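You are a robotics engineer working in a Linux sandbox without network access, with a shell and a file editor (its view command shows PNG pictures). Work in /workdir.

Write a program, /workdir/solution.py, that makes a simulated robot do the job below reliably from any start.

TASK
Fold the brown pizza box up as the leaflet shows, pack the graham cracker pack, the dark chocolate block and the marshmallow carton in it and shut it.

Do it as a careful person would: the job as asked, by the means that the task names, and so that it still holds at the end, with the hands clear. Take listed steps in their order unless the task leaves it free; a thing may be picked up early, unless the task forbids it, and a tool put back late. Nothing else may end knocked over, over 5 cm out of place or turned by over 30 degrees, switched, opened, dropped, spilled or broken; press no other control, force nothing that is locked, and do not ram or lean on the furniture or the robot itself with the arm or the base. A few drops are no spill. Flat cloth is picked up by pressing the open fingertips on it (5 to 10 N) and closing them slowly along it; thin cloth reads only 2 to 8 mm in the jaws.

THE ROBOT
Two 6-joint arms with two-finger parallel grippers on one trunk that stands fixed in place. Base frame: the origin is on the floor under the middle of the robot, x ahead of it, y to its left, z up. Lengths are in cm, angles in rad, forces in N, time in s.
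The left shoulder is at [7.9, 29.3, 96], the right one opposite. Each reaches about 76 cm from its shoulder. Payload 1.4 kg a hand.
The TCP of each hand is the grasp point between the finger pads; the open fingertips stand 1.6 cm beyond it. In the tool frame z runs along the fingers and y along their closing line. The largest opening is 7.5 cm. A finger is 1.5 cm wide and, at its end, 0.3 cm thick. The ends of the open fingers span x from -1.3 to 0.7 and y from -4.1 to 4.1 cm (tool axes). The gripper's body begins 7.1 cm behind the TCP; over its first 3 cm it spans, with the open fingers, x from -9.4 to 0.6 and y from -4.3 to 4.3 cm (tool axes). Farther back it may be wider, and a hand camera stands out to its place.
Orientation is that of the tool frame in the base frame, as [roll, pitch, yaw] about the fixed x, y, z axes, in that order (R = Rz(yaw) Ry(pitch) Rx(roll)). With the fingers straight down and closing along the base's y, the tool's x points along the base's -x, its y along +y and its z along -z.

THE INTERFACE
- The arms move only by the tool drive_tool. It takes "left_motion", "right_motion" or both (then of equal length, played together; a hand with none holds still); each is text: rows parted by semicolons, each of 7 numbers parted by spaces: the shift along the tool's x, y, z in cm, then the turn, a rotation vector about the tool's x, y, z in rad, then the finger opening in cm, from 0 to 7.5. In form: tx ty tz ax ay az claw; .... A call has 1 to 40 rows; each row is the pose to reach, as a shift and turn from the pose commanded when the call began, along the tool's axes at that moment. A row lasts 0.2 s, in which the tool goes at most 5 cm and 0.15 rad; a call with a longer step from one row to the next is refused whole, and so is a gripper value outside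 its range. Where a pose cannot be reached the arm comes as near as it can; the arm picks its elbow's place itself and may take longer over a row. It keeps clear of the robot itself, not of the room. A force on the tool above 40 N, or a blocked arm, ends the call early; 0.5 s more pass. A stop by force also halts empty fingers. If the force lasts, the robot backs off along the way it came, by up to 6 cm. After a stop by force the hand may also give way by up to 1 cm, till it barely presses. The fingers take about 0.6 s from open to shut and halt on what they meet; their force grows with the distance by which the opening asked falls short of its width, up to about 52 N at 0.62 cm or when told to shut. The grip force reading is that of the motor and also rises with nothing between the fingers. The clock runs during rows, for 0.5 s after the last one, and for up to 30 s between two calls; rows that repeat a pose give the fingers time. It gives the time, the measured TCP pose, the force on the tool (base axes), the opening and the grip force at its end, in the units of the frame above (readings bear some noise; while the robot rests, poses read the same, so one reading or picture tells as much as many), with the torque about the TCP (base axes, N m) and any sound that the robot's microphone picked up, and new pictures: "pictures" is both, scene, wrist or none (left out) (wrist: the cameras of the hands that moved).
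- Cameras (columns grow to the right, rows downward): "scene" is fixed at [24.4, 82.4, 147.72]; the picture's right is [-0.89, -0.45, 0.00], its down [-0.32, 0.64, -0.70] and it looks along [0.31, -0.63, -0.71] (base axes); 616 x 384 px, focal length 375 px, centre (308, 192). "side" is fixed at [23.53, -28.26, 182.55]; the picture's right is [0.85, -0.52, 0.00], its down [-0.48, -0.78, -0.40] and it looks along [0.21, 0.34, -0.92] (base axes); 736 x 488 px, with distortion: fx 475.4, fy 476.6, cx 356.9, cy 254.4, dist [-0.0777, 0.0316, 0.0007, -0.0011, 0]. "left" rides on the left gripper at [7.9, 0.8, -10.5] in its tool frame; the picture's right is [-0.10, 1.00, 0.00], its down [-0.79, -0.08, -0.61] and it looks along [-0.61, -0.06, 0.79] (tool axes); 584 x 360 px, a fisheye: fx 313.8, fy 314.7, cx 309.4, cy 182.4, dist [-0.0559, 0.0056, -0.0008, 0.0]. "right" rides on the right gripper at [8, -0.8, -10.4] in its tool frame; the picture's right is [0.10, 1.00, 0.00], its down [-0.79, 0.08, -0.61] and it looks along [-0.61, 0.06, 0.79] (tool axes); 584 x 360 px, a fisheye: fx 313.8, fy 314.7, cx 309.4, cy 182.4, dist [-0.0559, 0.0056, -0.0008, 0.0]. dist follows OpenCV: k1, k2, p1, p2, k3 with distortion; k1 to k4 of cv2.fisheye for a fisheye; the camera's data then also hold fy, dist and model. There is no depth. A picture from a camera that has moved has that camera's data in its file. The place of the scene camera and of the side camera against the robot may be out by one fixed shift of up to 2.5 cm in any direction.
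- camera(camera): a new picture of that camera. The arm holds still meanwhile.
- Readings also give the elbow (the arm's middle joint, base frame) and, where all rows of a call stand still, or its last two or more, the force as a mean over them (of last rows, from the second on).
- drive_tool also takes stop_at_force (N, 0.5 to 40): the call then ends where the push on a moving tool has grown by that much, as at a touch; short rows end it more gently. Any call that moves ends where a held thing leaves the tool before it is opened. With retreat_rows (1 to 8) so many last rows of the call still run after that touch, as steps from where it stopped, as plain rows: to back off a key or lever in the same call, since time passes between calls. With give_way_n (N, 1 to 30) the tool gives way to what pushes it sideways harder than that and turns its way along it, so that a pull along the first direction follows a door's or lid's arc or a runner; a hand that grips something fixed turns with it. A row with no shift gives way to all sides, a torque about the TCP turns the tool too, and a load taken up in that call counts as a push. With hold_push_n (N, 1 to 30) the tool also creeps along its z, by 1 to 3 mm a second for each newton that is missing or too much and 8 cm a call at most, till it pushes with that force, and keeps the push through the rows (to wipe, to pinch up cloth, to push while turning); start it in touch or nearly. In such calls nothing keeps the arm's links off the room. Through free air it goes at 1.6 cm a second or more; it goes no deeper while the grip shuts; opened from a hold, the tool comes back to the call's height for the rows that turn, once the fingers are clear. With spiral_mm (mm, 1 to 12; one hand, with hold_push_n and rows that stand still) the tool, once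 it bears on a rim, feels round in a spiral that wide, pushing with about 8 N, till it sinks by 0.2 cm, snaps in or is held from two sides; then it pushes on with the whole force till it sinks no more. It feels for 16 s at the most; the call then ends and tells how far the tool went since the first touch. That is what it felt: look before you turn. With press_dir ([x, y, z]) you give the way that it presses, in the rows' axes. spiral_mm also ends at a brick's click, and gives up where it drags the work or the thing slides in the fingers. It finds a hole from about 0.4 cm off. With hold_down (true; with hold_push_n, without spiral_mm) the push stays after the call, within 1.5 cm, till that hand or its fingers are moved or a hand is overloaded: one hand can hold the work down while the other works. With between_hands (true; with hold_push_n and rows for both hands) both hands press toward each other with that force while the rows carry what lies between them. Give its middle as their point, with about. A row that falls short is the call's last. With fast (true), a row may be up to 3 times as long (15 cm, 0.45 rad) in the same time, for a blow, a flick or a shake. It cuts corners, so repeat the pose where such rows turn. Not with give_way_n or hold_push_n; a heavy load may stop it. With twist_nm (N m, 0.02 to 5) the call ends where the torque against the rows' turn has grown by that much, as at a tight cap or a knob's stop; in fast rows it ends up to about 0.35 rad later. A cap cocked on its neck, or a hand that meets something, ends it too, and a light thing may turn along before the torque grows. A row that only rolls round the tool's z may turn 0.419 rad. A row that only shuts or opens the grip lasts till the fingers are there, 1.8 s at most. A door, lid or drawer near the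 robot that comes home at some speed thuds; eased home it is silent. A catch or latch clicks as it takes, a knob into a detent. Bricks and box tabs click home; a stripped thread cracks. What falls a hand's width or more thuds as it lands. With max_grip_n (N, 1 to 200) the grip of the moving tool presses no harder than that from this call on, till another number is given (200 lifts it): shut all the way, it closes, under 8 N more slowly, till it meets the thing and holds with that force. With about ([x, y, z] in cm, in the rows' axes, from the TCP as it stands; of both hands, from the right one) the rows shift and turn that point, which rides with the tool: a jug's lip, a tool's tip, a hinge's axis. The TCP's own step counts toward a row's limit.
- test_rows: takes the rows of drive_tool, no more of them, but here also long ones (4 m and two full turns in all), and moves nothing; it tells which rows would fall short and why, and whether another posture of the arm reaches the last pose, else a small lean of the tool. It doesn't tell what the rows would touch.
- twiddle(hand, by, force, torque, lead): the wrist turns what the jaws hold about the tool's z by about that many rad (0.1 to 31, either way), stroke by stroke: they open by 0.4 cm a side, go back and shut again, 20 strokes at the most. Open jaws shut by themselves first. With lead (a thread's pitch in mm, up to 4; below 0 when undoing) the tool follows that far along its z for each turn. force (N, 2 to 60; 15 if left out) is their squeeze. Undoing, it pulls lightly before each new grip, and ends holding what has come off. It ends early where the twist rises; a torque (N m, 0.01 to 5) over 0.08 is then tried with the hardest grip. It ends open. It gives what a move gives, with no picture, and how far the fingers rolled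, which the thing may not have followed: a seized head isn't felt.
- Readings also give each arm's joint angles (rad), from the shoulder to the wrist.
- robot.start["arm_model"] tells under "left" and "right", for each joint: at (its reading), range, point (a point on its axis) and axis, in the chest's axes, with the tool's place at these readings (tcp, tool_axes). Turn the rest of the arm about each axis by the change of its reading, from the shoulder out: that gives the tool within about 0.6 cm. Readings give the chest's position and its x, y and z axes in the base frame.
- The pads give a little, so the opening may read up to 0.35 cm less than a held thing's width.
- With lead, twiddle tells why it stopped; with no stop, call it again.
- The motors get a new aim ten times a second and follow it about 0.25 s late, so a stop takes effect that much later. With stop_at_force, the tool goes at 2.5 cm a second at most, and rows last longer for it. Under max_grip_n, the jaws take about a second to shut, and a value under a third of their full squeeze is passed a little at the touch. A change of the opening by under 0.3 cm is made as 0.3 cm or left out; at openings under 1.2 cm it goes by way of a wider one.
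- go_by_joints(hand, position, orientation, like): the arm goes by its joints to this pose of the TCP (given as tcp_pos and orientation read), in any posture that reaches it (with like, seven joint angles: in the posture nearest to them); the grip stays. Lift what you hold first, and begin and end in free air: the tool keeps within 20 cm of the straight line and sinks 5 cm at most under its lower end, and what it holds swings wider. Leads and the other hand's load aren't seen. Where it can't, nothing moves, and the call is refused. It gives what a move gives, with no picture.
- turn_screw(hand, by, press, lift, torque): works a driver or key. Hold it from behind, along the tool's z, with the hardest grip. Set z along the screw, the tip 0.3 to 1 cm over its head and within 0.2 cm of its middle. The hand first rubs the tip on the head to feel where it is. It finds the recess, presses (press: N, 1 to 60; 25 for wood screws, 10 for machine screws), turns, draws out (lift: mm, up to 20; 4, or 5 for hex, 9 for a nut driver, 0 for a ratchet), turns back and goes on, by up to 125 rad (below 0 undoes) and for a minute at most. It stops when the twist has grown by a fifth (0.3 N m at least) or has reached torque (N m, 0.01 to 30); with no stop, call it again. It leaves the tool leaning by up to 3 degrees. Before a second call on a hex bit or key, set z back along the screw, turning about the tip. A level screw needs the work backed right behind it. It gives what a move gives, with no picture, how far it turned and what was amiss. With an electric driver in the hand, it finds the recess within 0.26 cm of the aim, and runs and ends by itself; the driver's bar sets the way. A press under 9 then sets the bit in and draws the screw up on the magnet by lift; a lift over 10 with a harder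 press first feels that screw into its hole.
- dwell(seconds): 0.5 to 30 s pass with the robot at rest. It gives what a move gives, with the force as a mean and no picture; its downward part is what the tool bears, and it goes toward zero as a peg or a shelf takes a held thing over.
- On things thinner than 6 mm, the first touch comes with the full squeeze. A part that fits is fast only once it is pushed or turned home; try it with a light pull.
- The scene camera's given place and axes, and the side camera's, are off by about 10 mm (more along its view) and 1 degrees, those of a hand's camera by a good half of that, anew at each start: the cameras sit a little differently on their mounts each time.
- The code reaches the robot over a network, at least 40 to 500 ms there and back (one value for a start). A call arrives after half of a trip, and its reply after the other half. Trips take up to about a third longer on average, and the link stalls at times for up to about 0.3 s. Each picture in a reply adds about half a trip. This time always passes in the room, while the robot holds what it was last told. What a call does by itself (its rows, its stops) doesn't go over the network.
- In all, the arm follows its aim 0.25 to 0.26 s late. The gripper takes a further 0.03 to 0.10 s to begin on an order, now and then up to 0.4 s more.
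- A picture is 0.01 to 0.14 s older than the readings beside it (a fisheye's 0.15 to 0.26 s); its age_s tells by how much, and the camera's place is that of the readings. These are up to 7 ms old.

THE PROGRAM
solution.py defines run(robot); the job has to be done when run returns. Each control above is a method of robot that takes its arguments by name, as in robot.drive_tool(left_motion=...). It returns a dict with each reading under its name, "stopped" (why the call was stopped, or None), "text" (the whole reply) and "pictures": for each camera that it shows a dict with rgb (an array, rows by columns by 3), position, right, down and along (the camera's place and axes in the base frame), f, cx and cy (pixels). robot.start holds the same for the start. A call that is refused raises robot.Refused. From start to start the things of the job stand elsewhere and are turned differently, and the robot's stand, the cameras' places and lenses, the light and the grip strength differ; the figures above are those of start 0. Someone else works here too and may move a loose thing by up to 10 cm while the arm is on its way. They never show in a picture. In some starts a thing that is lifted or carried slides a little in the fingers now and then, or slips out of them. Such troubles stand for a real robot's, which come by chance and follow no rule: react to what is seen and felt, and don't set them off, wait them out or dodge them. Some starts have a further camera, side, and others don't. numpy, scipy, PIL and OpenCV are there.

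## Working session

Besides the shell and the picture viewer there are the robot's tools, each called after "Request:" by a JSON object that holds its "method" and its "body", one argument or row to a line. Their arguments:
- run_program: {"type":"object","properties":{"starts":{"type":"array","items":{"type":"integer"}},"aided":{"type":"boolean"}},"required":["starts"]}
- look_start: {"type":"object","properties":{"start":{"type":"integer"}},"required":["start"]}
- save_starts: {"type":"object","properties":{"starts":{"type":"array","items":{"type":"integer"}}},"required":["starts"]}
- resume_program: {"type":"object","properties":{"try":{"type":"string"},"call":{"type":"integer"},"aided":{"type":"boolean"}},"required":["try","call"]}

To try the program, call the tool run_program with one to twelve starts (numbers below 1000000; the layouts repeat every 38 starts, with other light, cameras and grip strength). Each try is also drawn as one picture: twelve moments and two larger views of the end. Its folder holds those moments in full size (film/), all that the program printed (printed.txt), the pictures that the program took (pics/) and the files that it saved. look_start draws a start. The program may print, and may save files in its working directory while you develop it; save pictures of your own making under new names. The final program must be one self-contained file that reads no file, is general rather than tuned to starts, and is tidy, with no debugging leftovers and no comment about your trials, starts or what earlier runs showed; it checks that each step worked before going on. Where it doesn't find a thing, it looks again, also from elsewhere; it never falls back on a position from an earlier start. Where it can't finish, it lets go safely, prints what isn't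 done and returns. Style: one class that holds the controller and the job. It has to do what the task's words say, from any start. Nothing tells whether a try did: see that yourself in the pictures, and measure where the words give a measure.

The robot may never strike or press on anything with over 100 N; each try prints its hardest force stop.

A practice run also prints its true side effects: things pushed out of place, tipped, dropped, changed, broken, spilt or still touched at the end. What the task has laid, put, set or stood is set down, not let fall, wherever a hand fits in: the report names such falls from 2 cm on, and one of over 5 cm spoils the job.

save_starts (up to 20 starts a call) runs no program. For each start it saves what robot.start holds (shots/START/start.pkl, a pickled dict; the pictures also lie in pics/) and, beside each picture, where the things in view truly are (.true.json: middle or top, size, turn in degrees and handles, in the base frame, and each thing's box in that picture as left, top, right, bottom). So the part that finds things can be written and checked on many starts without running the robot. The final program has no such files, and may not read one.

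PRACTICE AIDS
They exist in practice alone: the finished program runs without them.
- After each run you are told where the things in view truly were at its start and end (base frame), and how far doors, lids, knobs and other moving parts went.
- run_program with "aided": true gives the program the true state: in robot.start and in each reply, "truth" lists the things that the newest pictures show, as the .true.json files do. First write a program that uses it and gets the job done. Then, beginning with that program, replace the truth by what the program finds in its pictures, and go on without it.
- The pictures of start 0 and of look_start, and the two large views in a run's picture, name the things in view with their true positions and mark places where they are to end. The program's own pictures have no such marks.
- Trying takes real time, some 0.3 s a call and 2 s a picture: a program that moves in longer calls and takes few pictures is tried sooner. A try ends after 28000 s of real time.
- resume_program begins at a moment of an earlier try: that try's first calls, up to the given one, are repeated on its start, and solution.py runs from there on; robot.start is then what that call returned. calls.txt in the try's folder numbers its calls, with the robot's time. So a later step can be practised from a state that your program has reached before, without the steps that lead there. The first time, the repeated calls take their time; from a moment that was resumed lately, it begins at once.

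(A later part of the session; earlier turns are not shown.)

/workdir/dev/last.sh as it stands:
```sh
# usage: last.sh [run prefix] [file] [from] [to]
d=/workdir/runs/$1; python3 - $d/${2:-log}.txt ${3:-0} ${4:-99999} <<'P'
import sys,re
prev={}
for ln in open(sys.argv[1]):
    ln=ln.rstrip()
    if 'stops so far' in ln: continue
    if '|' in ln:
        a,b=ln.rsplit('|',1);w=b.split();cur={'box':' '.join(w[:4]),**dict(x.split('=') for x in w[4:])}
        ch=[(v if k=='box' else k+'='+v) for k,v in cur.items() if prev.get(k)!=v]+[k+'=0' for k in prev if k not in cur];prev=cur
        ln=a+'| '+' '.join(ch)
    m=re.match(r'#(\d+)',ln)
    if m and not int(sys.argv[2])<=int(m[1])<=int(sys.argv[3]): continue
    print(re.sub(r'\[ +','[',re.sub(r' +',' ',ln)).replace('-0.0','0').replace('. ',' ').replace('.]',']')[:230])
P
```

Request:
{"method": "run_program", "body": {
  "starts": [3,4,24,31],
  "aided": true
}}

```text
start 3: the program ran to its end; ended at 1995 s after 716 calls; force stops 0; side effects: none; picture: runs/077_start3/film.png
truly, at the start (base frame, cm): brown pizza box middle [50.6, 20.5, 74.1], turned 10.0 degrees; graham cracker pack middle [31.6, -4.8, 75.1], turned 108.0 degrees; brown pizza box inside top [50.6, 20.7, 74.3], turned 10.0 degrees; dark chocolate block middle [44.1, -13.4, 74.8], turned 1.0 degrees; marshmallow carton middle [60.2, -6.2, 75.3], turned 179.0 degrees; brown pizza box left side middle [39.4, 18.5, 74.1], turned to -0.0 degrees (shut 90.0, open 0.0); brown pizza box left back ear middle [37.4, 30.1, 74.1], turned to 0.0 degrees (shut 90.0, open 0.0); brown pizza box left front ear middle [41.5, 7.0, 74.1], turned to -0.0 degrees (shut 90.0, open 0.0); brown pizza box back wall middle [48.6, 32.3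, 74.1], turned to -0.0 degrees (shut 90.0, open 0.0); brown pizza box left lid wing middle [36.3, 42.0, 74.1], turned to 0.0 degrees (shut 90.0, open 0.0); brown pizza box front wall middle [52.7, 8.8, 74.1], turned to -0.0 degrees (shut 90.0, open 0.0); brown pizza box wall top middle [53.3, 5.7, 74.1], turned to -0.0 degrees (shut 90.0, open 0.0); brown pizza box lid middle [46.6, 43.5, 74.1], turned to 0.0 degrees (shut 90.0, open 0.0); brown pizza box inner wall middle [53.8, 2.7, 74.1], turned to -0.0 degrees (shut 90.0, open 0.0); brown pizza box right side middle [61.9, 22.5, 74.1], turned to -0.0 degrees (shut 90.0, open 0.0); brown pizza box right back ear middle [59.8, 34.1, 74.1], turned to 0.0 degrees (shut 90.0, open 0.0)
truly, at the end (base frame, cm): brown pizza box back wall middle [38.9, 14.6, 76.9], turned to 87.8 degrees (shut 90.0, open 0.0)
truly, parts that move: brown pizza box left side turns from 90 (shut) to 0 (open) degrees: -0 at the start, -0 to 149 on the way, 89.7 at the end; brown pizza box left back ear turns from 90 (shut) to 0 (open) degrees: 0 at the start, -31.1 to 166.5 on the way, 89.8 at the end; brown pizza box left front ear turns from 90 (shut) to 0 (open) degrees: -0 at the start, -30.6 to 166.2 on the way, 89.6 at the end; brown pizza box back wall turns from 90 (shut) to 0 (open) degrees: -0 at the start, -0.8 to 90.5 on the way, 87.8 at the end; brown pizza box left lid wing turns from 90 (shut) to 0 (open) degrees: 0 at the start, -0.1 to 144.5 on the way, 88.1 at the end; brown pizza box front wall turns from 90 (shut) to 0 (open) degrees: -0 at the start, -0.1 to 90.5 on the way, 89.6 at the end; brown pizza box wall top turns from 90 (shut) to 0 (open) degrees: -0 at the start, -0.2 to 97.1 on the way, 81.2 at the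 end; brown pizza box lid turns from 90 (shut) to 0 (open) degrees: 0 at the start, 0 to 94.3 on the way, 94.3 at the end

start 4: the program ran to its end; ended at 1613 s after 585 calls; force stops 0; side effects: none; picture: runs/077_start4/film.png
truly, at the start (base frame, cm): brown pizza box middle [51.6, 10.8, 74.1], turned 21.0 degrees; graham cracker pack middle [42.8, -15.0, 75.1], turned -99.0 degrees; brown pizza box inside top [51.5, 10.9, 74.3], turned 21.0 degrees; dark chocolate block middle [54.9, -19.6, 74.8], turned 65.0 degrees; marshmallow carton middle [68.5, -27.9, 75.3], turned 10.0 degrees; brown pizza box left side middle [40.9, 6.7, 74.1], turned to -0.0 degrees (shut 90.0, open 0.0); brown pizza box left back ear middle [36.7, 17.7, 74.1], turned to 0.0 degrees (shut 90.0, open 0.0); brown pizza box left front ear middle [45.2, -4.3, 74.1], turned to -0.0 degrees (shut 90.0, open 0.0); brown pizza box back wall middle [47.3, 21.9, 74.1], turned to -0.0 degrees (shut 90.0, open 0.0); brown pizza box left lid wing middle [33.4, 29.2, 74.1], turned to 0.0 degrees (shut 90.0, open 0.0); brown pizza box front wall middle [55.9, -0.3, 74.1], turned to -0.0 degrees (shut 90.0, open 0.0); brown pizza box lid middle [43.2, 32.6, 74.1], turned to -0.0 degrees (shut 90.0, open 0.0); brown pizza box wall top middle [57.0, -3.2, 74.1], turned to -0.0 degrees (shut 90.0, open 0.0); brown pizza box inner wall middle [58.1, -6.1, 74.1], turned to -0.0 degrees (shut 90.0, open 0.0); brown pizza box right side middle [62.2, 14.9, 74.1], turned to -0.0 degrees (shut 90.0, open 0.0); brown pizza box right back ear middle [58.0, 25.9, 74.1], turned to 0.0 degrees (shut 90.0, open 0.0)
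truly, at the end (base frame, cm): brown pizza box middle [43.2, 8.9, 74.2], turned 9.0 degrees; graham cracker pack middle [43.8, -29.6, 75.1], turned 180.0 degrees; brown pizza box inside top [43.2, 9.0, 74.3], turned 9.0 degrees; dark chocolate block middle [54.9, -19.6, 74.8], turned 65.0 degrees; marshmallow carton middle [68.5, -27.9, 75.3], turned 10.0 degrees; brown pizza box left lid wing middle [29.5, 30.7, 74.2], turned to 0.0 degrees (shut 90.0, open 0.0); brown pizza box lid flap middle [38.1, 42.8, 74.2], turned to 0.0 degrees (shut 90.0, open 0.0)
truly, parts that move: brown pizza box left side turns from 90 (shut) to 0 (open) degrees: -0 at the start, -0 to 147.7 on the way, 88.9 at the end; brown pizza box left back ear turns from 90 (shut) to 0 (open) degrees: 0 at the start, -27.8 to 0 on the way, -9.5 at the end; brown pizza box left front ear turns from 90 (shut) to 0 (open) degrees: -0 at the start, -27.4 to 165.5 on the way, 89.6 at the end; brown pizza box back wall turns from 90 (shut) to 0 (open) degrees: -0 at the start, -0.4 to 0.2 on the way, -0.2 at the end; brown pizza box left lid wing turns from 90 (shut) to 0 (open) degrees: 0 at the start, 0 to 0 on the way, 0 at the end; brown pizza box front wall turns from 90 (shut) to 0 (open) degrees: -0 at the start, -0.1 to 90.6 on the way, 89.5 at the end; brown pizza box lid turns from 90 (shut) to 0 (open) degrees: -0 at the start, -0.1 to 0.2 on the way, 0.1 at the end; brown pizza box wall top turns from 90 (shut) to 0 (open) degrees: -0 at the start, -0.2 to 97.6 on the way, 81.4 at the end
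Starting this step afresh, as the box is not where it was.
Giving up, as the hands cannot get at the box. Not done: folding the near back ear, folding the far back ear, raising the back wall, folding the near wing, folding the far wing, folding the lid flap, setting the box to be packed, packing the dark chocolate block, packing the marshmallow carton, packing the graham cracker pack, checking what is packed, shutting the lid.

start 24: the program ran to its end; ended at 1783 s after 690 calls; force stops 0; side effects: none; picture: runs/077_start24/film.png
truly, at the start (base frame, cm): brown pizza box middle [46.1, 24.6, 74.1], turned 33.0 degrees; graham cracker pack middle [44.7, -6.7, 75.1], turned 73.0 degrees; brown pizza box inside top [46.0, 24.8, 74.3], turned 33.0 degrees; dark chocolate block middle [63.9, -0.5, 74.8], turned -40.0 degrees; marshmallow carton middle [64.6, -12.6, 75.3], turned -174.0 degrees; brown pizza box left back ear middle [30.2, 28.4, 74.1], turned to 0.0 degrees (shut 90.0, open 0.0); brown pizza box left side middle [36.5, 18.5, 74.1], turned to 0.0 degrees (shut 90.0, open 0.0); brown pizza box back wall middle [39.6, 34.7, 74.1], turned to -0.0 degrees (shut 90.0, open 0.0); brown pizza box left lid wing middle [24.6, 38.9, 74.1], turned to 0.0 degrees (shut 90.0, open 0.0); brown pizza box left front ear middle [42.9, 8.6, 74.1], turned to -0.0 degrees (shut 90.0, open 0.0); brown pizza box lid middle [33.5, 44.3, 74.1], turned to -0.0 degrees (shut 90.0, open 0.0); brown pizza box front wall middle [52.6, 14.6, 74.1], turned to -0.0 degrees (shut 90.0, open 0.0); brown pizza box right back ear middle [49.3, 40.7, 74.1], turned to 0.0 degrees (shut 90.0, open 0.0); brown pizza box right side middle [55.7, 30.8, 74.1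], turned to -0.0 degrees (shut 90.0, open 0.0); brown pizza box wall top middle [54.2, 12.0, 74.1], turned to -0.0 degrees (shut 90.0, open 0.0); brown pizza box inner wall middle [55.9, 9.5, 74.1], turned to -0.0 degrees (shut 90.0, open 0.0)
truly, at the end (base frame, cm): 
truly, parts that move: brown pizza box left back ear turns from 90 (shut) to 0 (open) degrees: 0 at the start, -27.8 to 166.1 on the way, 89.6 at the end; brown pizza box left side turns from 90 (shut) to 0 (open) degrees: 0 at the start, 0 to 147.8 on the way, 89.5 at the end; brown pizza box back wall turns from 90 (shut) to 0 (open) degrees: -0 at the start, -1.6 to 90.5 on the way, 89.9 at the end; brown pizza box left lid wing turns from 90 (shut) to 0 (open) degrees: 0 at the start, 0 to 152.8 on the way, 91.4 at the end; brown pizza box left front ear turns from 90 (shut) to 0 (open) degrees: -0 at the start, -27.6 to 165 on the way, 89.6 at the end; brown pizza box lid turns from 90 (shut) to 0 (open) degrees: -0 at the start, -0.4 to 92.2 on the way, 92.2 at the end; brown pizza box front wall turns from 90 (shut) to 0 (open) degrees: -0 at the start, -0.3 to 90.9 on the way, 89.6 at the end; brown pizza box right back ear turns from 90 (shut) to 0 (open) degrees: 0 at the start, -8.2 to 167 on the way, 89.6 at the end
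Starting this step afresh, as the marshmallow carton is not in the fingers as it should be.

start 31: the program ran to its end; ended at 134 s after 63 calls; force stops 0; side effects: none; picture: runs/077_start31/film.png
truly, at the start (base frame, cm): brown pizza box middle [31.0, 19.7, 74.1], turned 21.0 degrees; graham cracker pack middle [22.3, -2.2, 75.1], turned -34.0 degrees; brown pizza box inside top [30.9, 19.9, 74.3], turned 21.0 degrees; dark chocolate block middle [38.5, -6.6, 74.8], turned -97.0 degrees; marshmallow carton middle [47.0, -9.5, 75.3], turned -93.0 degrees; brown pizza box left front ear middle [24.6, 4.7, 74.1], turned to -0.0 degrees (shut 90.0, open 0.0); brown pizza box inner wall middle [37.5, 2.8, 74.1], turned to -0.0 degrees (shut 90.0, open 0.0); brown pizza box wall top middle [36.4, 5.7, 74.1], turned to -0.0 degrees (shut 90.0, open 0.0); brown pizza box front wall middle [35.3, 8.6, 74.1], turned to -0.0 degrees (shut 90.0, open 0.0); brown pizza box back wall middle [26.7, 30.8, 74.1], turned to -0.0 degrees (shut 90.0, open 0.0); brown pizza box right side middle [41.7, 23.8, 74.1], turned to -0.0 degrees (shut 90.0, open 0.0); brown pizza box right back ear middle [37.5, 34.8, 74.1], turned to 0.0 degrees (shut 90.0, open 0.0); brown pizza box left side middle [20.3, 15.6, 74.1], turned to 0.0 degrees (shut 90.0, open 0.0); brown pizza box left back ear middle [16.2, 26.6, 74.1], turned to 0.0 degrees (shut 90.0, open 0.0); brown pizza box right front ear middle [45.9, 12.8, 74.1], turned to -0.0 degrees (shut 90.0, open 0.0); brown pizza box lid middle [22.7, 41.5, 74.1], turned to -0.0 degrees (shut 90.0, open 0.0)
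truly, at the end (base frame, cm): brown pizza box middle [31.0, 19.7, 74.1], turned 21.0 degrees; graham cracker pack middle [22.3, -2.2, 75.1], turned -34.0 degrees; brown pizza box inside top [30.9, 19.9, 74.3], turned 21.0 degrees; dark chocolate block middle [38.5, -6.6, 74.8], turned -97.0 degrees; marshmallow carton middle [47.0, -9.5, 75.3], turned -93.0 degrees; brown pizza box left lid wing middle [12.9, 38.1, 74.1], turned to 0.0 degrees (shut 90.0, open 0.0); brown pizza box lid flap middle [18.8, 51.7, 74.1], turned to 0.0 degrees (shut 90.0, open 0.0); brown pizza box lid middle [22.7, 41.5, 74.1], turned to -0.0 degrees (shut 90.0, open 0.0); brown pizza box left back ear middle [16.2, 26.6, 74.1], turned to 0.0 degrees (shut 90.0, open 0.0); brown pizza box right lid wing middle [32.2, 45.5, 74.1], turned to 0.0 degrees (shut 90.0, open 0.0); brown pizza box back wall middle [26.7, 30.8, 74.1], turned to -0.0 degrees (shut 90.0, open 0.0); brown pizza box right back ear middle [37.5, 34.8, 74.1], turned to 0.0 degrees (shut 90.0, open 0.0); brown pizza box left side middle [20.3, 15.6, 74.1], turned to 0.0 degrees (shut 90.0, open 0.0)
truly, parts that move: brown pizza box left front ear turns from 90 (shut) to 0 (open) degrees: -0 at the start, -0 to -0 on the way, -0 at the end; brown pizza box inner wall turns from 90 (shut) to 0 (open) degrees: -0 at the start, -0 to -0 on the way, -0 at the end; brown pizza box wall top turns from 90 (shut) to 0 (open) degrees: -0 at the start, -0 to -0 on the way, -0 at the end; brown pizza box front wall turns from 90 (shut) to 0 (open) degrees: -0 at the start, -0 to -0 on the way, -0 at the end; brown pizza box back wall turns from 90 (shut) to 0 (open) degrees: -0 at the start, -0 to -0 on the way, -0 at the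 end; brown pizza box right side turns from 90 (shut) to 0 (open) degrees: -0 at the start, -0 to -0 on the way, -0 at the end; brown pizza box right back ear turns from 90 (shut) to 0 (open) degrees: 0 at the start, 0 to 0 on the way, 0 at the end; brown pizza box left side turns from 90 (shut) to 0 (open) degrees: 0 at the start, 0 to 0 on the way, 0 at the end
Giving up, as the right camera does not agree with the others. Not done: finding the things, making room, raising the near side, raising the far side, creasing the near side, creasing the far side, loosening the inner wall, folding the near front ear, folding the far front ear, locking the front wall, folding the near back ear, folding the far back ear, raising the back wall, folding the near wing, folding the far wing, folding the lid flap, setting the box to be packed, packing the dark chocolate block, packing the marshmallow carton, packing the graham cracker pack, checking what is packed, shutting the lid.
```

```bash
cd /workdir; bash dev/last.sh 077_start3 log | cut -c1-150 | grep -v '^#[0-9]* seen e[^|]*\] | $' ; echo; bash dev/last.sh 077_start31 log | cut -c1-250; echo; bash dev/last.sh 077_start4 log | cut -c1-150
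```

```text
#43 survey e[-0.3 0.6 0.3] z74.64 [235, 124, 190, 122, 141, 133, 129, 144] [201, 140, 114, 159, 161, 144, 218, 122, 192, 255, 56, 127, 0, 47, 0, 48, 4
#43 carry dcb c0 r t=102/150
#55 sought dcb [43.7 -31.2 0 ] [43.8, -31.5, 74.8] 0.0 0
#55 slide mc [46 -25 -0] right t=130/195
#65 sought mc [37.6 -29.8 0 ] [37.9, -30.0, 75.3] -179.0 0
#65 carry gcp c1 r t=153/231
#77 sought gcp [39.6 -21.9 -0 ] [39.8, -22.4, 75.1] 0.0 0
#77 start_flap ns c0 l t=183/281
#95 seen e[-0.3 0.7 0.1] dcb[0.6 0.9]-0 | 50.5 20.4 y10 t0 ns=10
#95 slide b [40 8 0.2] left t=231/371
#111 seen e[-0.2 0.4 0.3] | 41.8 9.5 y4 t0
#111 raise_flap ns c5 r t=272/439
#143 seen e[-0.3 0.4 0.2] | 43.4 11.0 y6 t0 ns=68
#143 start_flap fs c4 l t=370/625
#162 seen e[-0.2 0.5 0.4] | 43.7 11.1 y6 t0 fs=2
#162 start_flap fs c5 l t=423/677
#181 seen e[-0.3 0.6 -0.4] | 43.8 11.1 y7 t0 fs=8
#181 raise_flap fs c8 l t=481/746
#213 seen e[-0.1 0.4 0.1] | 43.5 11.1 y6 t0 fs=83 ffe=-1 fbe=-1 nW=1
#213 crease ns c0 l t=596/878
#243 seen e[-0.2 0.5 0] | 43.6 11.1 y6 t0 ns=89 nfe=-15 nbe=-15
#243 crease fs c0 l t=685/973
#273 seen e[-0.1 0.5 0.1] | 43.5 11.0 y6 t0 fs=87 ffe=-10 fbe=-10
#273 start_flap iw c1 r t=768/1062
#291 seen e[-0.2 0.5 0.1] | 43.6 10.8 y6 t0 iw=11
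#291 fold_ear nfe c2 r t=816/1114
#315 seen e[-0.4 0.5 0.7] | 43.5 10.7 y5 t0 ns=88 nfe=88 nbe=-11
#315 fold_ear ffe c3 r t=879/1188
#339 seen e[-0.3 0.5 0.4] | 43.2 10.8 y5 t0 ffe=87 fbe=-7
#339 roll_front fw c2 r t=946/1280
#369 seen e[-0.3 0.4 0.6] fw+4 wt-43 iw+39 | fw=44 wt=1 iw=13
#369 lock_front iw c2 r t=1013/1362
#394 >> heard: click, click
#405 seen e[-0.3 0.4 0.6] | 43.2 10.9 y5 t0 ns=90 fs=89 nfe=90 ffe=90 fw=90 wt=81 iw=98
#405 fold_ear nbe c3 l t=1107/1495
#428 seen e[-0.3 0.3 -0.2] nbe+3 | 43.1 10.7 y4 t0 ns=89 nbe=89
#428 slide b [42 11 0] left t=1170/1576
#446 seen e[-0.4 0.4 -0.5] nbe+3 | 42.2 10.6 y0 t0
#446 fold_ear fbe c3 l t=1216/1623
#469 seen e[-0.2 0.4 -0.2] nbe+3 | 42.2 10.7 y0 t0 fbe=88
#469 start_flap lf c0 l t=1278/1714
#488 seen e[-0.2 0.4 -0.2] nbe+3 | 42.2 10.8 y0 t0 nbe=88 lf=16
#488 raise_lid bw c5 l t=1326/1768
#521 seen e[-0.2 0.5 0] nbe+3 | 42.5 10.7 y0 t0 nbe=89 bw=39 l=10 lf=2
#521 slide b [38 11 0] left t=1416/1932
#539 seen e[-0.3 0.4 0.2] nbe+4 | 38.1 10.6 y0 t0 bw=38
#539 twist nW c6 l t=1469/1976
#565 seen e[-0.3 0.4 0.6] nbe+4 | 38.0 10.5 y-1 t0 bw=32 l=8 nW=86 lf=-9
#565 slide b [44 8 0.6] left t=1552/2111
#583 seen e[-0.2 0.3 -0.2] nbe+4 | 43.9 7.2 y34 t0
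#583 twist fW c2 l t=1598/2158
#609 seen e[-0.3 0.6 -0.1] nbe+4 bw+15 l-23 fW+4 lf+19 | 43.9 7.0 y33 t0 bw=39 l=10 fW=91 lf=-10
#609 twist lf c2 l t=1685/2304
#635 seen e[-0.3 0.5 -0.2] nbe+4 lf+3 | 43.7 7.0 y33 t0 bw=19 lf=67
#635 slide dcb [46 -34 0] right t=1753/2414
#645 sought dcb [47 -34.2 0 ] [46.8, -34.7, 74.8] 0.0 0
#645 carry dcb c0 r t=1775/2438
#656 located dcb[-0.5 -3.6 1.1] t0 e[0 0.4 -0.3] nbe+4 lf+3 [103, 40]
#656 carry mc c0 r t=1805/2471
#667 located dcb[-0.5 -4.2 1.1] t0 mc[0.1 0.5 1.6] t0 e[-0.2 0.5 0.3] nbe+4 lf+3 [142, 47, 52]
#667 carry gcp c0 r t=1837/2514
#678 located dcb[-0.5 -4.2 1.1] t0 mc[0.2 -0.4 1.6] t0 gcp[-0.2 5.6 1.4] t0 e[-0.1 0.5 0.3] nbe+4 [145, 25, 28, 26]
#678 shut_lid l c4 l t=1870/2553
#715 seen e[-0.2 0.4 0.4] fbe-6 l-6 lf-11 | 43.8 6.8 y32 t0 ns=90 fs=90 nbe=90 fbe=90 bw=88 l=94 nW=88 lf=86
#716 END t=1994/2737 22 | 

#59 survey e[-0.5 -0.2 0] z75.18 [92, 35, 88, 69, 75, 118, 100, 86] [10, 10, 72, 0, 8, 24, 74, 15, 127, 133, 41, -19, -28, -15, 13, 38, 58, 11, 43, -20, 0, -15, 15, 38, 58, 11, 43, 30, 0, -14, 14, 38, 56, 11] | 31.0 19.7 y21 t0
#63 END t=134/197 0 | 

#42 survey e[0.5 -1.0 0] z74.01 [161, 98, 130, 123, 95, 107, 111, 125] [197, 103, 157, 124, 169, 98, 86, 100, 194, 197, 119, 142, 41, 41, 52, 52, 52, 
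#42 carry gcp c1 r t=92/134
#54 sought gcp [44.3 -31 -0 ] [43.8, -29.6, 75.1] 180.0 0
#54 start_flap ns c0 l t=118/177
#72 seen e[0.6 -0.9 0] dcb[-0 -0.8]0 | 51.5 10.7 y21 t0 ns=13
#72 slide b [44 5 0.4] left t=168/271
#88 seen e[0.4 -1.0 0.1] | 43.5 5.8 y17 t0
#88 raise_flap ns c6 l t=224/356
#119 seen e[0.5 -0.9 -0.4] dcb[0.2 -0.8]-0 | 43.5 6.1 y18 t0 ns=83 nfe=-1 nbe=-1
#119 start_flap fs c3 l t=313/548
#138 seen e[0.5 -0.7 -0.2] dcb[0.2 -0.9]0 | 43.9 6.3 y18 t0 ns=82 fs=6
#138 start_flap fs c6 l t=370/624
#157 seen e[0.5 -0.8 -0.3] dcb[0.3 -0.8]0 | 42.9 6.0 y18 t0 fs=10
#157 slide b [40 11 0.2] left t=422/695
#175 seen e[0.4 -0.8 -0.3] dcb[0.4 -0.8]0 | 39.6 11.8 y9 t0 ns=83 fs=11
#175 raise_flap fs c10 l t=479/758
#206 seen e[0.5 -0.7 0.1] dcb[0.3 -0.9]-0 | 39.5 11.5 y9 t0 ns=82 fs=83 ffe=-1 fbe=-1
#206 crease ns c0 l t=594/887
#235 seen e[0.3 -0.8 -0.1] nfe-5 dcb[0.5 -0.8]0 | ns=88 nfe=-12 nbe=-13
#235 crease fs c0 l t=670/971
#264 seen e[0.7 -0.7 0.3] nfe-5 dcb[0.1 -0.9]0 | fs=86 ffe=-5 fbe=-6
#264 start_flap iw c0 r t=753/1057
#282 seen e[0.5 -0.7 0.2] nfe-5 dcb[0.3 -0.9]0 | 39.5 11.4 y9 t0 iw=10
#282 slide b [44 8 -0.1] left t=806/1118
#300 seen e[0.4 -0.8 -0.1] nfe-5 dcb[0.4 -0.8]0 | 43.5 8.9 y-8 t0
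#300 slide b [44 8 -0.1] left t=860/1164
#320 seen e[0.4 -0.8 0.3] nfe-5 dcb[0.4 -0.8]0 | 43.5 8.9 y-9 t0
#320 fold_ear nfe c2 r t=921/1213
#344 seen e[0.4 -0.8 0.4] dcb[0.3 -0.8]0 | 43.5 8.7 y-9 t0 nfe=87 nbe=-10
#344 fold_ear ffe c2 r t=988/1303
#368 seen e[0.6 -0.8 -0.2] dcb[0.2 -0.8]-0 | 43.4 8.7 y-8 t0 ffe=88 fbe=-4
#368 roll_front fw c0 r t=1060/1391
#398 seen e[0.5 -0.8 -0.3] fw-3 wt+33 iw-31 dcb[0.3 -0.9]0 | fw=43 wt=1 iw=12
#398 lock_front iw c1 r t=1129/1473
#423 >> heard: click, click
#434 seen e[0.4 -0.9 0.0] ns-5 wt+3 dcb[0.3 -0.7]0 | 43.5 8.9 y-8 t0 ns=90 fs=89 nfe=90 ffe=90 fw=90 wt=81 iw=98
#434 slide b [44 8 0.2] left t=1220/1604
#452 seen e[0.4 -0.8 0.5] wt+3 dcb[0.4 -0.8]-0 | 43.4 9.1 y8 t0 ns=89
#452 slide b [44 5 0.2] left t=1270/1667
#470 seen e[0.4 -1.0 0.5] wt+3 | 43.5 6.1 y8 t0
#470 fold_ear nbe c3 l t=1315/1714
#477 TROUBLE the box is not where it was ['fold_ear:1378', 'hover:60', 'hover:733'] | 43.2 6.0 y8 t1
#491 seen e[0.4 -0.7 -0.1] dcb[0.4 -0.9]-0 | 42.3 4.2 y10 t0
#491 slide b [44 8 0.2] left t=1366/1789
#509 seen e[0.4 -0.8 0.6] dcb[0.4 -0.9]-0 | 43.3 8.6 y8 t0
#509 slide b [44 11 0.2] left t=1412/1837
#527 seen e[0.5 -0.8 0.5] dcb[0.3 -0.8]-0 | 43.4 11.4 y8 t0
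#527 slide b [44 11 0.2] left t=1457/1881
#545 seen e[0.5 -0.8 0.3] dcb[0.3 -0.8]-0 | 43.3 11.5 y8 t0
#545 slide b [44 8 0.2] left t=1504/1926
#563 seen e[0.4 -0.8 -0.5] dcb[0.4 -0.8]-0 | 43.5 8.9 y9 t0
#563 slide b [44 8 0.2] left t=1553/1969
#581 seen e[0.6 -0.8 -0.3] dcb[0.2 -0.8]0 | 43.2 8.9 y9 t0
#585 END t=1613/2016 10 | 
```

```bash
cd /workdir; bash dev/last.sh 077_start24 log | cut -c1-190
```

```text
#42 survey e[-0.2 0.2 -0.4] z75.04 [170, 46, 87, 155, 123, 92, 58, 61] [162, 87, 160, 101, 112, 108, 152, 138, 177, 185, 124, 127, 29, 48, 52, 52, 40, 47] | 46.1 24.6 y33 t0
#42 carry mc c0 r t=83/125
#46 TROUBLE the marshmallow carton is not in the fingers as it should be ['carry:1639', 'check_grip:1653'] | 
#52 sought mc [60.1 -20.9 0.1] [60.5, -20.9, 75.3] -175.0 0
#52 carry gcp c0 r t=107/153
#64 sought gcp [40.2 -31 0 ] [40.8, -30.9, 75.1] 1.0 0
#64 carry dcb c0 l t=133/192
#76 sought dcb [41.7 -19.1 -0 ] [42.0, -18.9, 74.8] 0.0 0
#76 start_flap ns c0 l t=164/241
#94 seen e[-0.3 0.2 -0.6] | 46.0 24.5 y33 t0 ns=13
#94 slide b [40 8 0.6] left t=207/332
#110 seen e[-0.3 0.1 -0.2] | 40.3 8.6 y26 t0
#110 raise_flap ns c6 r t=266/418
#142 seen e[-0.3 0.1 -0.4] | 41.8 9.8 y28 t0 ns=64
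#142 start_flap fs c0 l t=355/603
#161 seen e[-0.3 0.1 -0.2] | 41.7 9.8 y28 t0 fs=12
#161 slide b [44 8 0.2] left t=404/670
#179 seen e[-0.3 0.0 -0.7] | 46.1 8.3 y11 t0
#179 raise_flap fs c9 l t=461/718
#210 seen e[-0.3 0.1 -0.7] | 46.2 8.7 y10 t0 ns=63 fs=84 ffe=-1 fbe=-1
#210 crease ns c0 l t=550/827
#239 seen e[-0.2 0.0 -0.1] | 46.3 8.7 y9 t0 ns=88 fs=83 nfe=-12 nbe=-12
#239 start_flap iw c1 r t=626/910
#257 seen e[-0.3 0 0] | 46.4 8.5 y9 t0 iw=12
#257 fold_ear nfe c2 r t=673/958
#281 seen e[-0.4 0.1 -0.4] | 46.4 8.4 y9 t0 nfe=87
#281 fold_ear ffe c5 r t=729/1023
#305 seen e[-0.2 0.2 0.2] | 46.3 8.4 y8 t0 fs=84 ffe=87
#305 roll_front fw c2 r t=792/1095
#335 seen e[-0.2 0.2 0.2] fw-3 wt+43 iw-42 | ns=87 fw=43 wt=1 iw=13
#335 lock_front iw c3 r t=856/1165
#360 >> heard: click, click
#371 seen e[-0.4 0.1 -0.5] | 46.4 8.5 y9 t0 ns=89 fs=89 nfe=90 ffe=90 fw=90 wt=81 iw=98
#371 fold_ear nbe c3 l t=946/1287
#394 seen e[-0.3 0.1 -0.3] | 46.3 8.4 y8 t0 nbe=87
#394 slide b [42 8 0] left t=998/1361
#412 seen e[-0.3 0.2 -0.4] | 42.4 8.0 y0 t0 nW=1
#412 fold_ear fbe c3 l t=1036/1401
#435 seen e[-0.1 0.0 -0.1] | fbe=87
#435 start_flap lf c0 l t=1089/1474
#454 seen e[-0.2 0.1 -0.1] | lf=16
#454 raise_lid bw c5 l t=1135/1525
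#487 seen e[-0.3 0.2 -0.3] | 42.6 7.8 y0 t0 bw=39 l=10 lf=2
#487 slide b [44 -1 0.2] left t=1216/1684
#505 seen e[-0.5 0.0 -0.4] | 44.3 -1.1 y8 t0 bw=38
#505 slide b [44 -1 0.2] left t=1264/1735
#523 seen e[-0.4 -0.1 0] | 44.3 -1.4 y8 t0
#523 twist nW c6 l t=1310/1778
#549 seen e[-0.4 0 -0.2] | 44.1 -1.5 y8 t0 bw=36 l=7 nW=92 lf=-2
#549 slide b [46 5 0.5] left t=1396/1917
#567 seen e[-0.4 0.1 -0.7] | 46.3 4.5 y25 t0
#567 twist fW c2 l t=1437/1954
#593 seen e[-0.3 0.0 -0.6] l-4 lf+9 | 45.8 4.2 y25 t0 ns=90 bw=37 l=9 nW=91 fW=89 lf=-4
#593 twist lf c0 l t=1516/2083
#619 seen e[-0.2 0.0 0.2] | 45.4 3.8 y24 t0 ns=89 bw=20 l=10 lf=67
#619 carry dcb c0 r t=1581/2181
#630 located dcb[-0.2 -3.9 1.1] t0 e[-0.2 0.1 0.4] [136, 48]
#630 carry mc c0 r t=1610/2209
#641 located dcb[-0.1 -4.7 1.1] t0 mc[-0.2 0.1 1.6] t0 e[-0.2 0.0 0.5] [152, 48, 47]
#641 carry gcp c0 r t=1642/2240
#652 located dcb[-0.3 -4.7 1.1] t0 gcp[-0.3 5.2 1.4] t0 mc[-0.2 -0.5 1.6] t0 e[-0.2 0.1 -0.5] [156, 25, 37, 28]
#652 shut_lid l c2 l t=1671/2272
#689 seen e[-0.3 0.1 -0.1] nbe-4 fbe-6 nW-7 lf-12 | 45.7 3.4 y24 t0 ns=90 fs=90 nbe=90 fbe=90 bw=90 l=92 lf=88
#690 END t=1783/2438 22 | 
```

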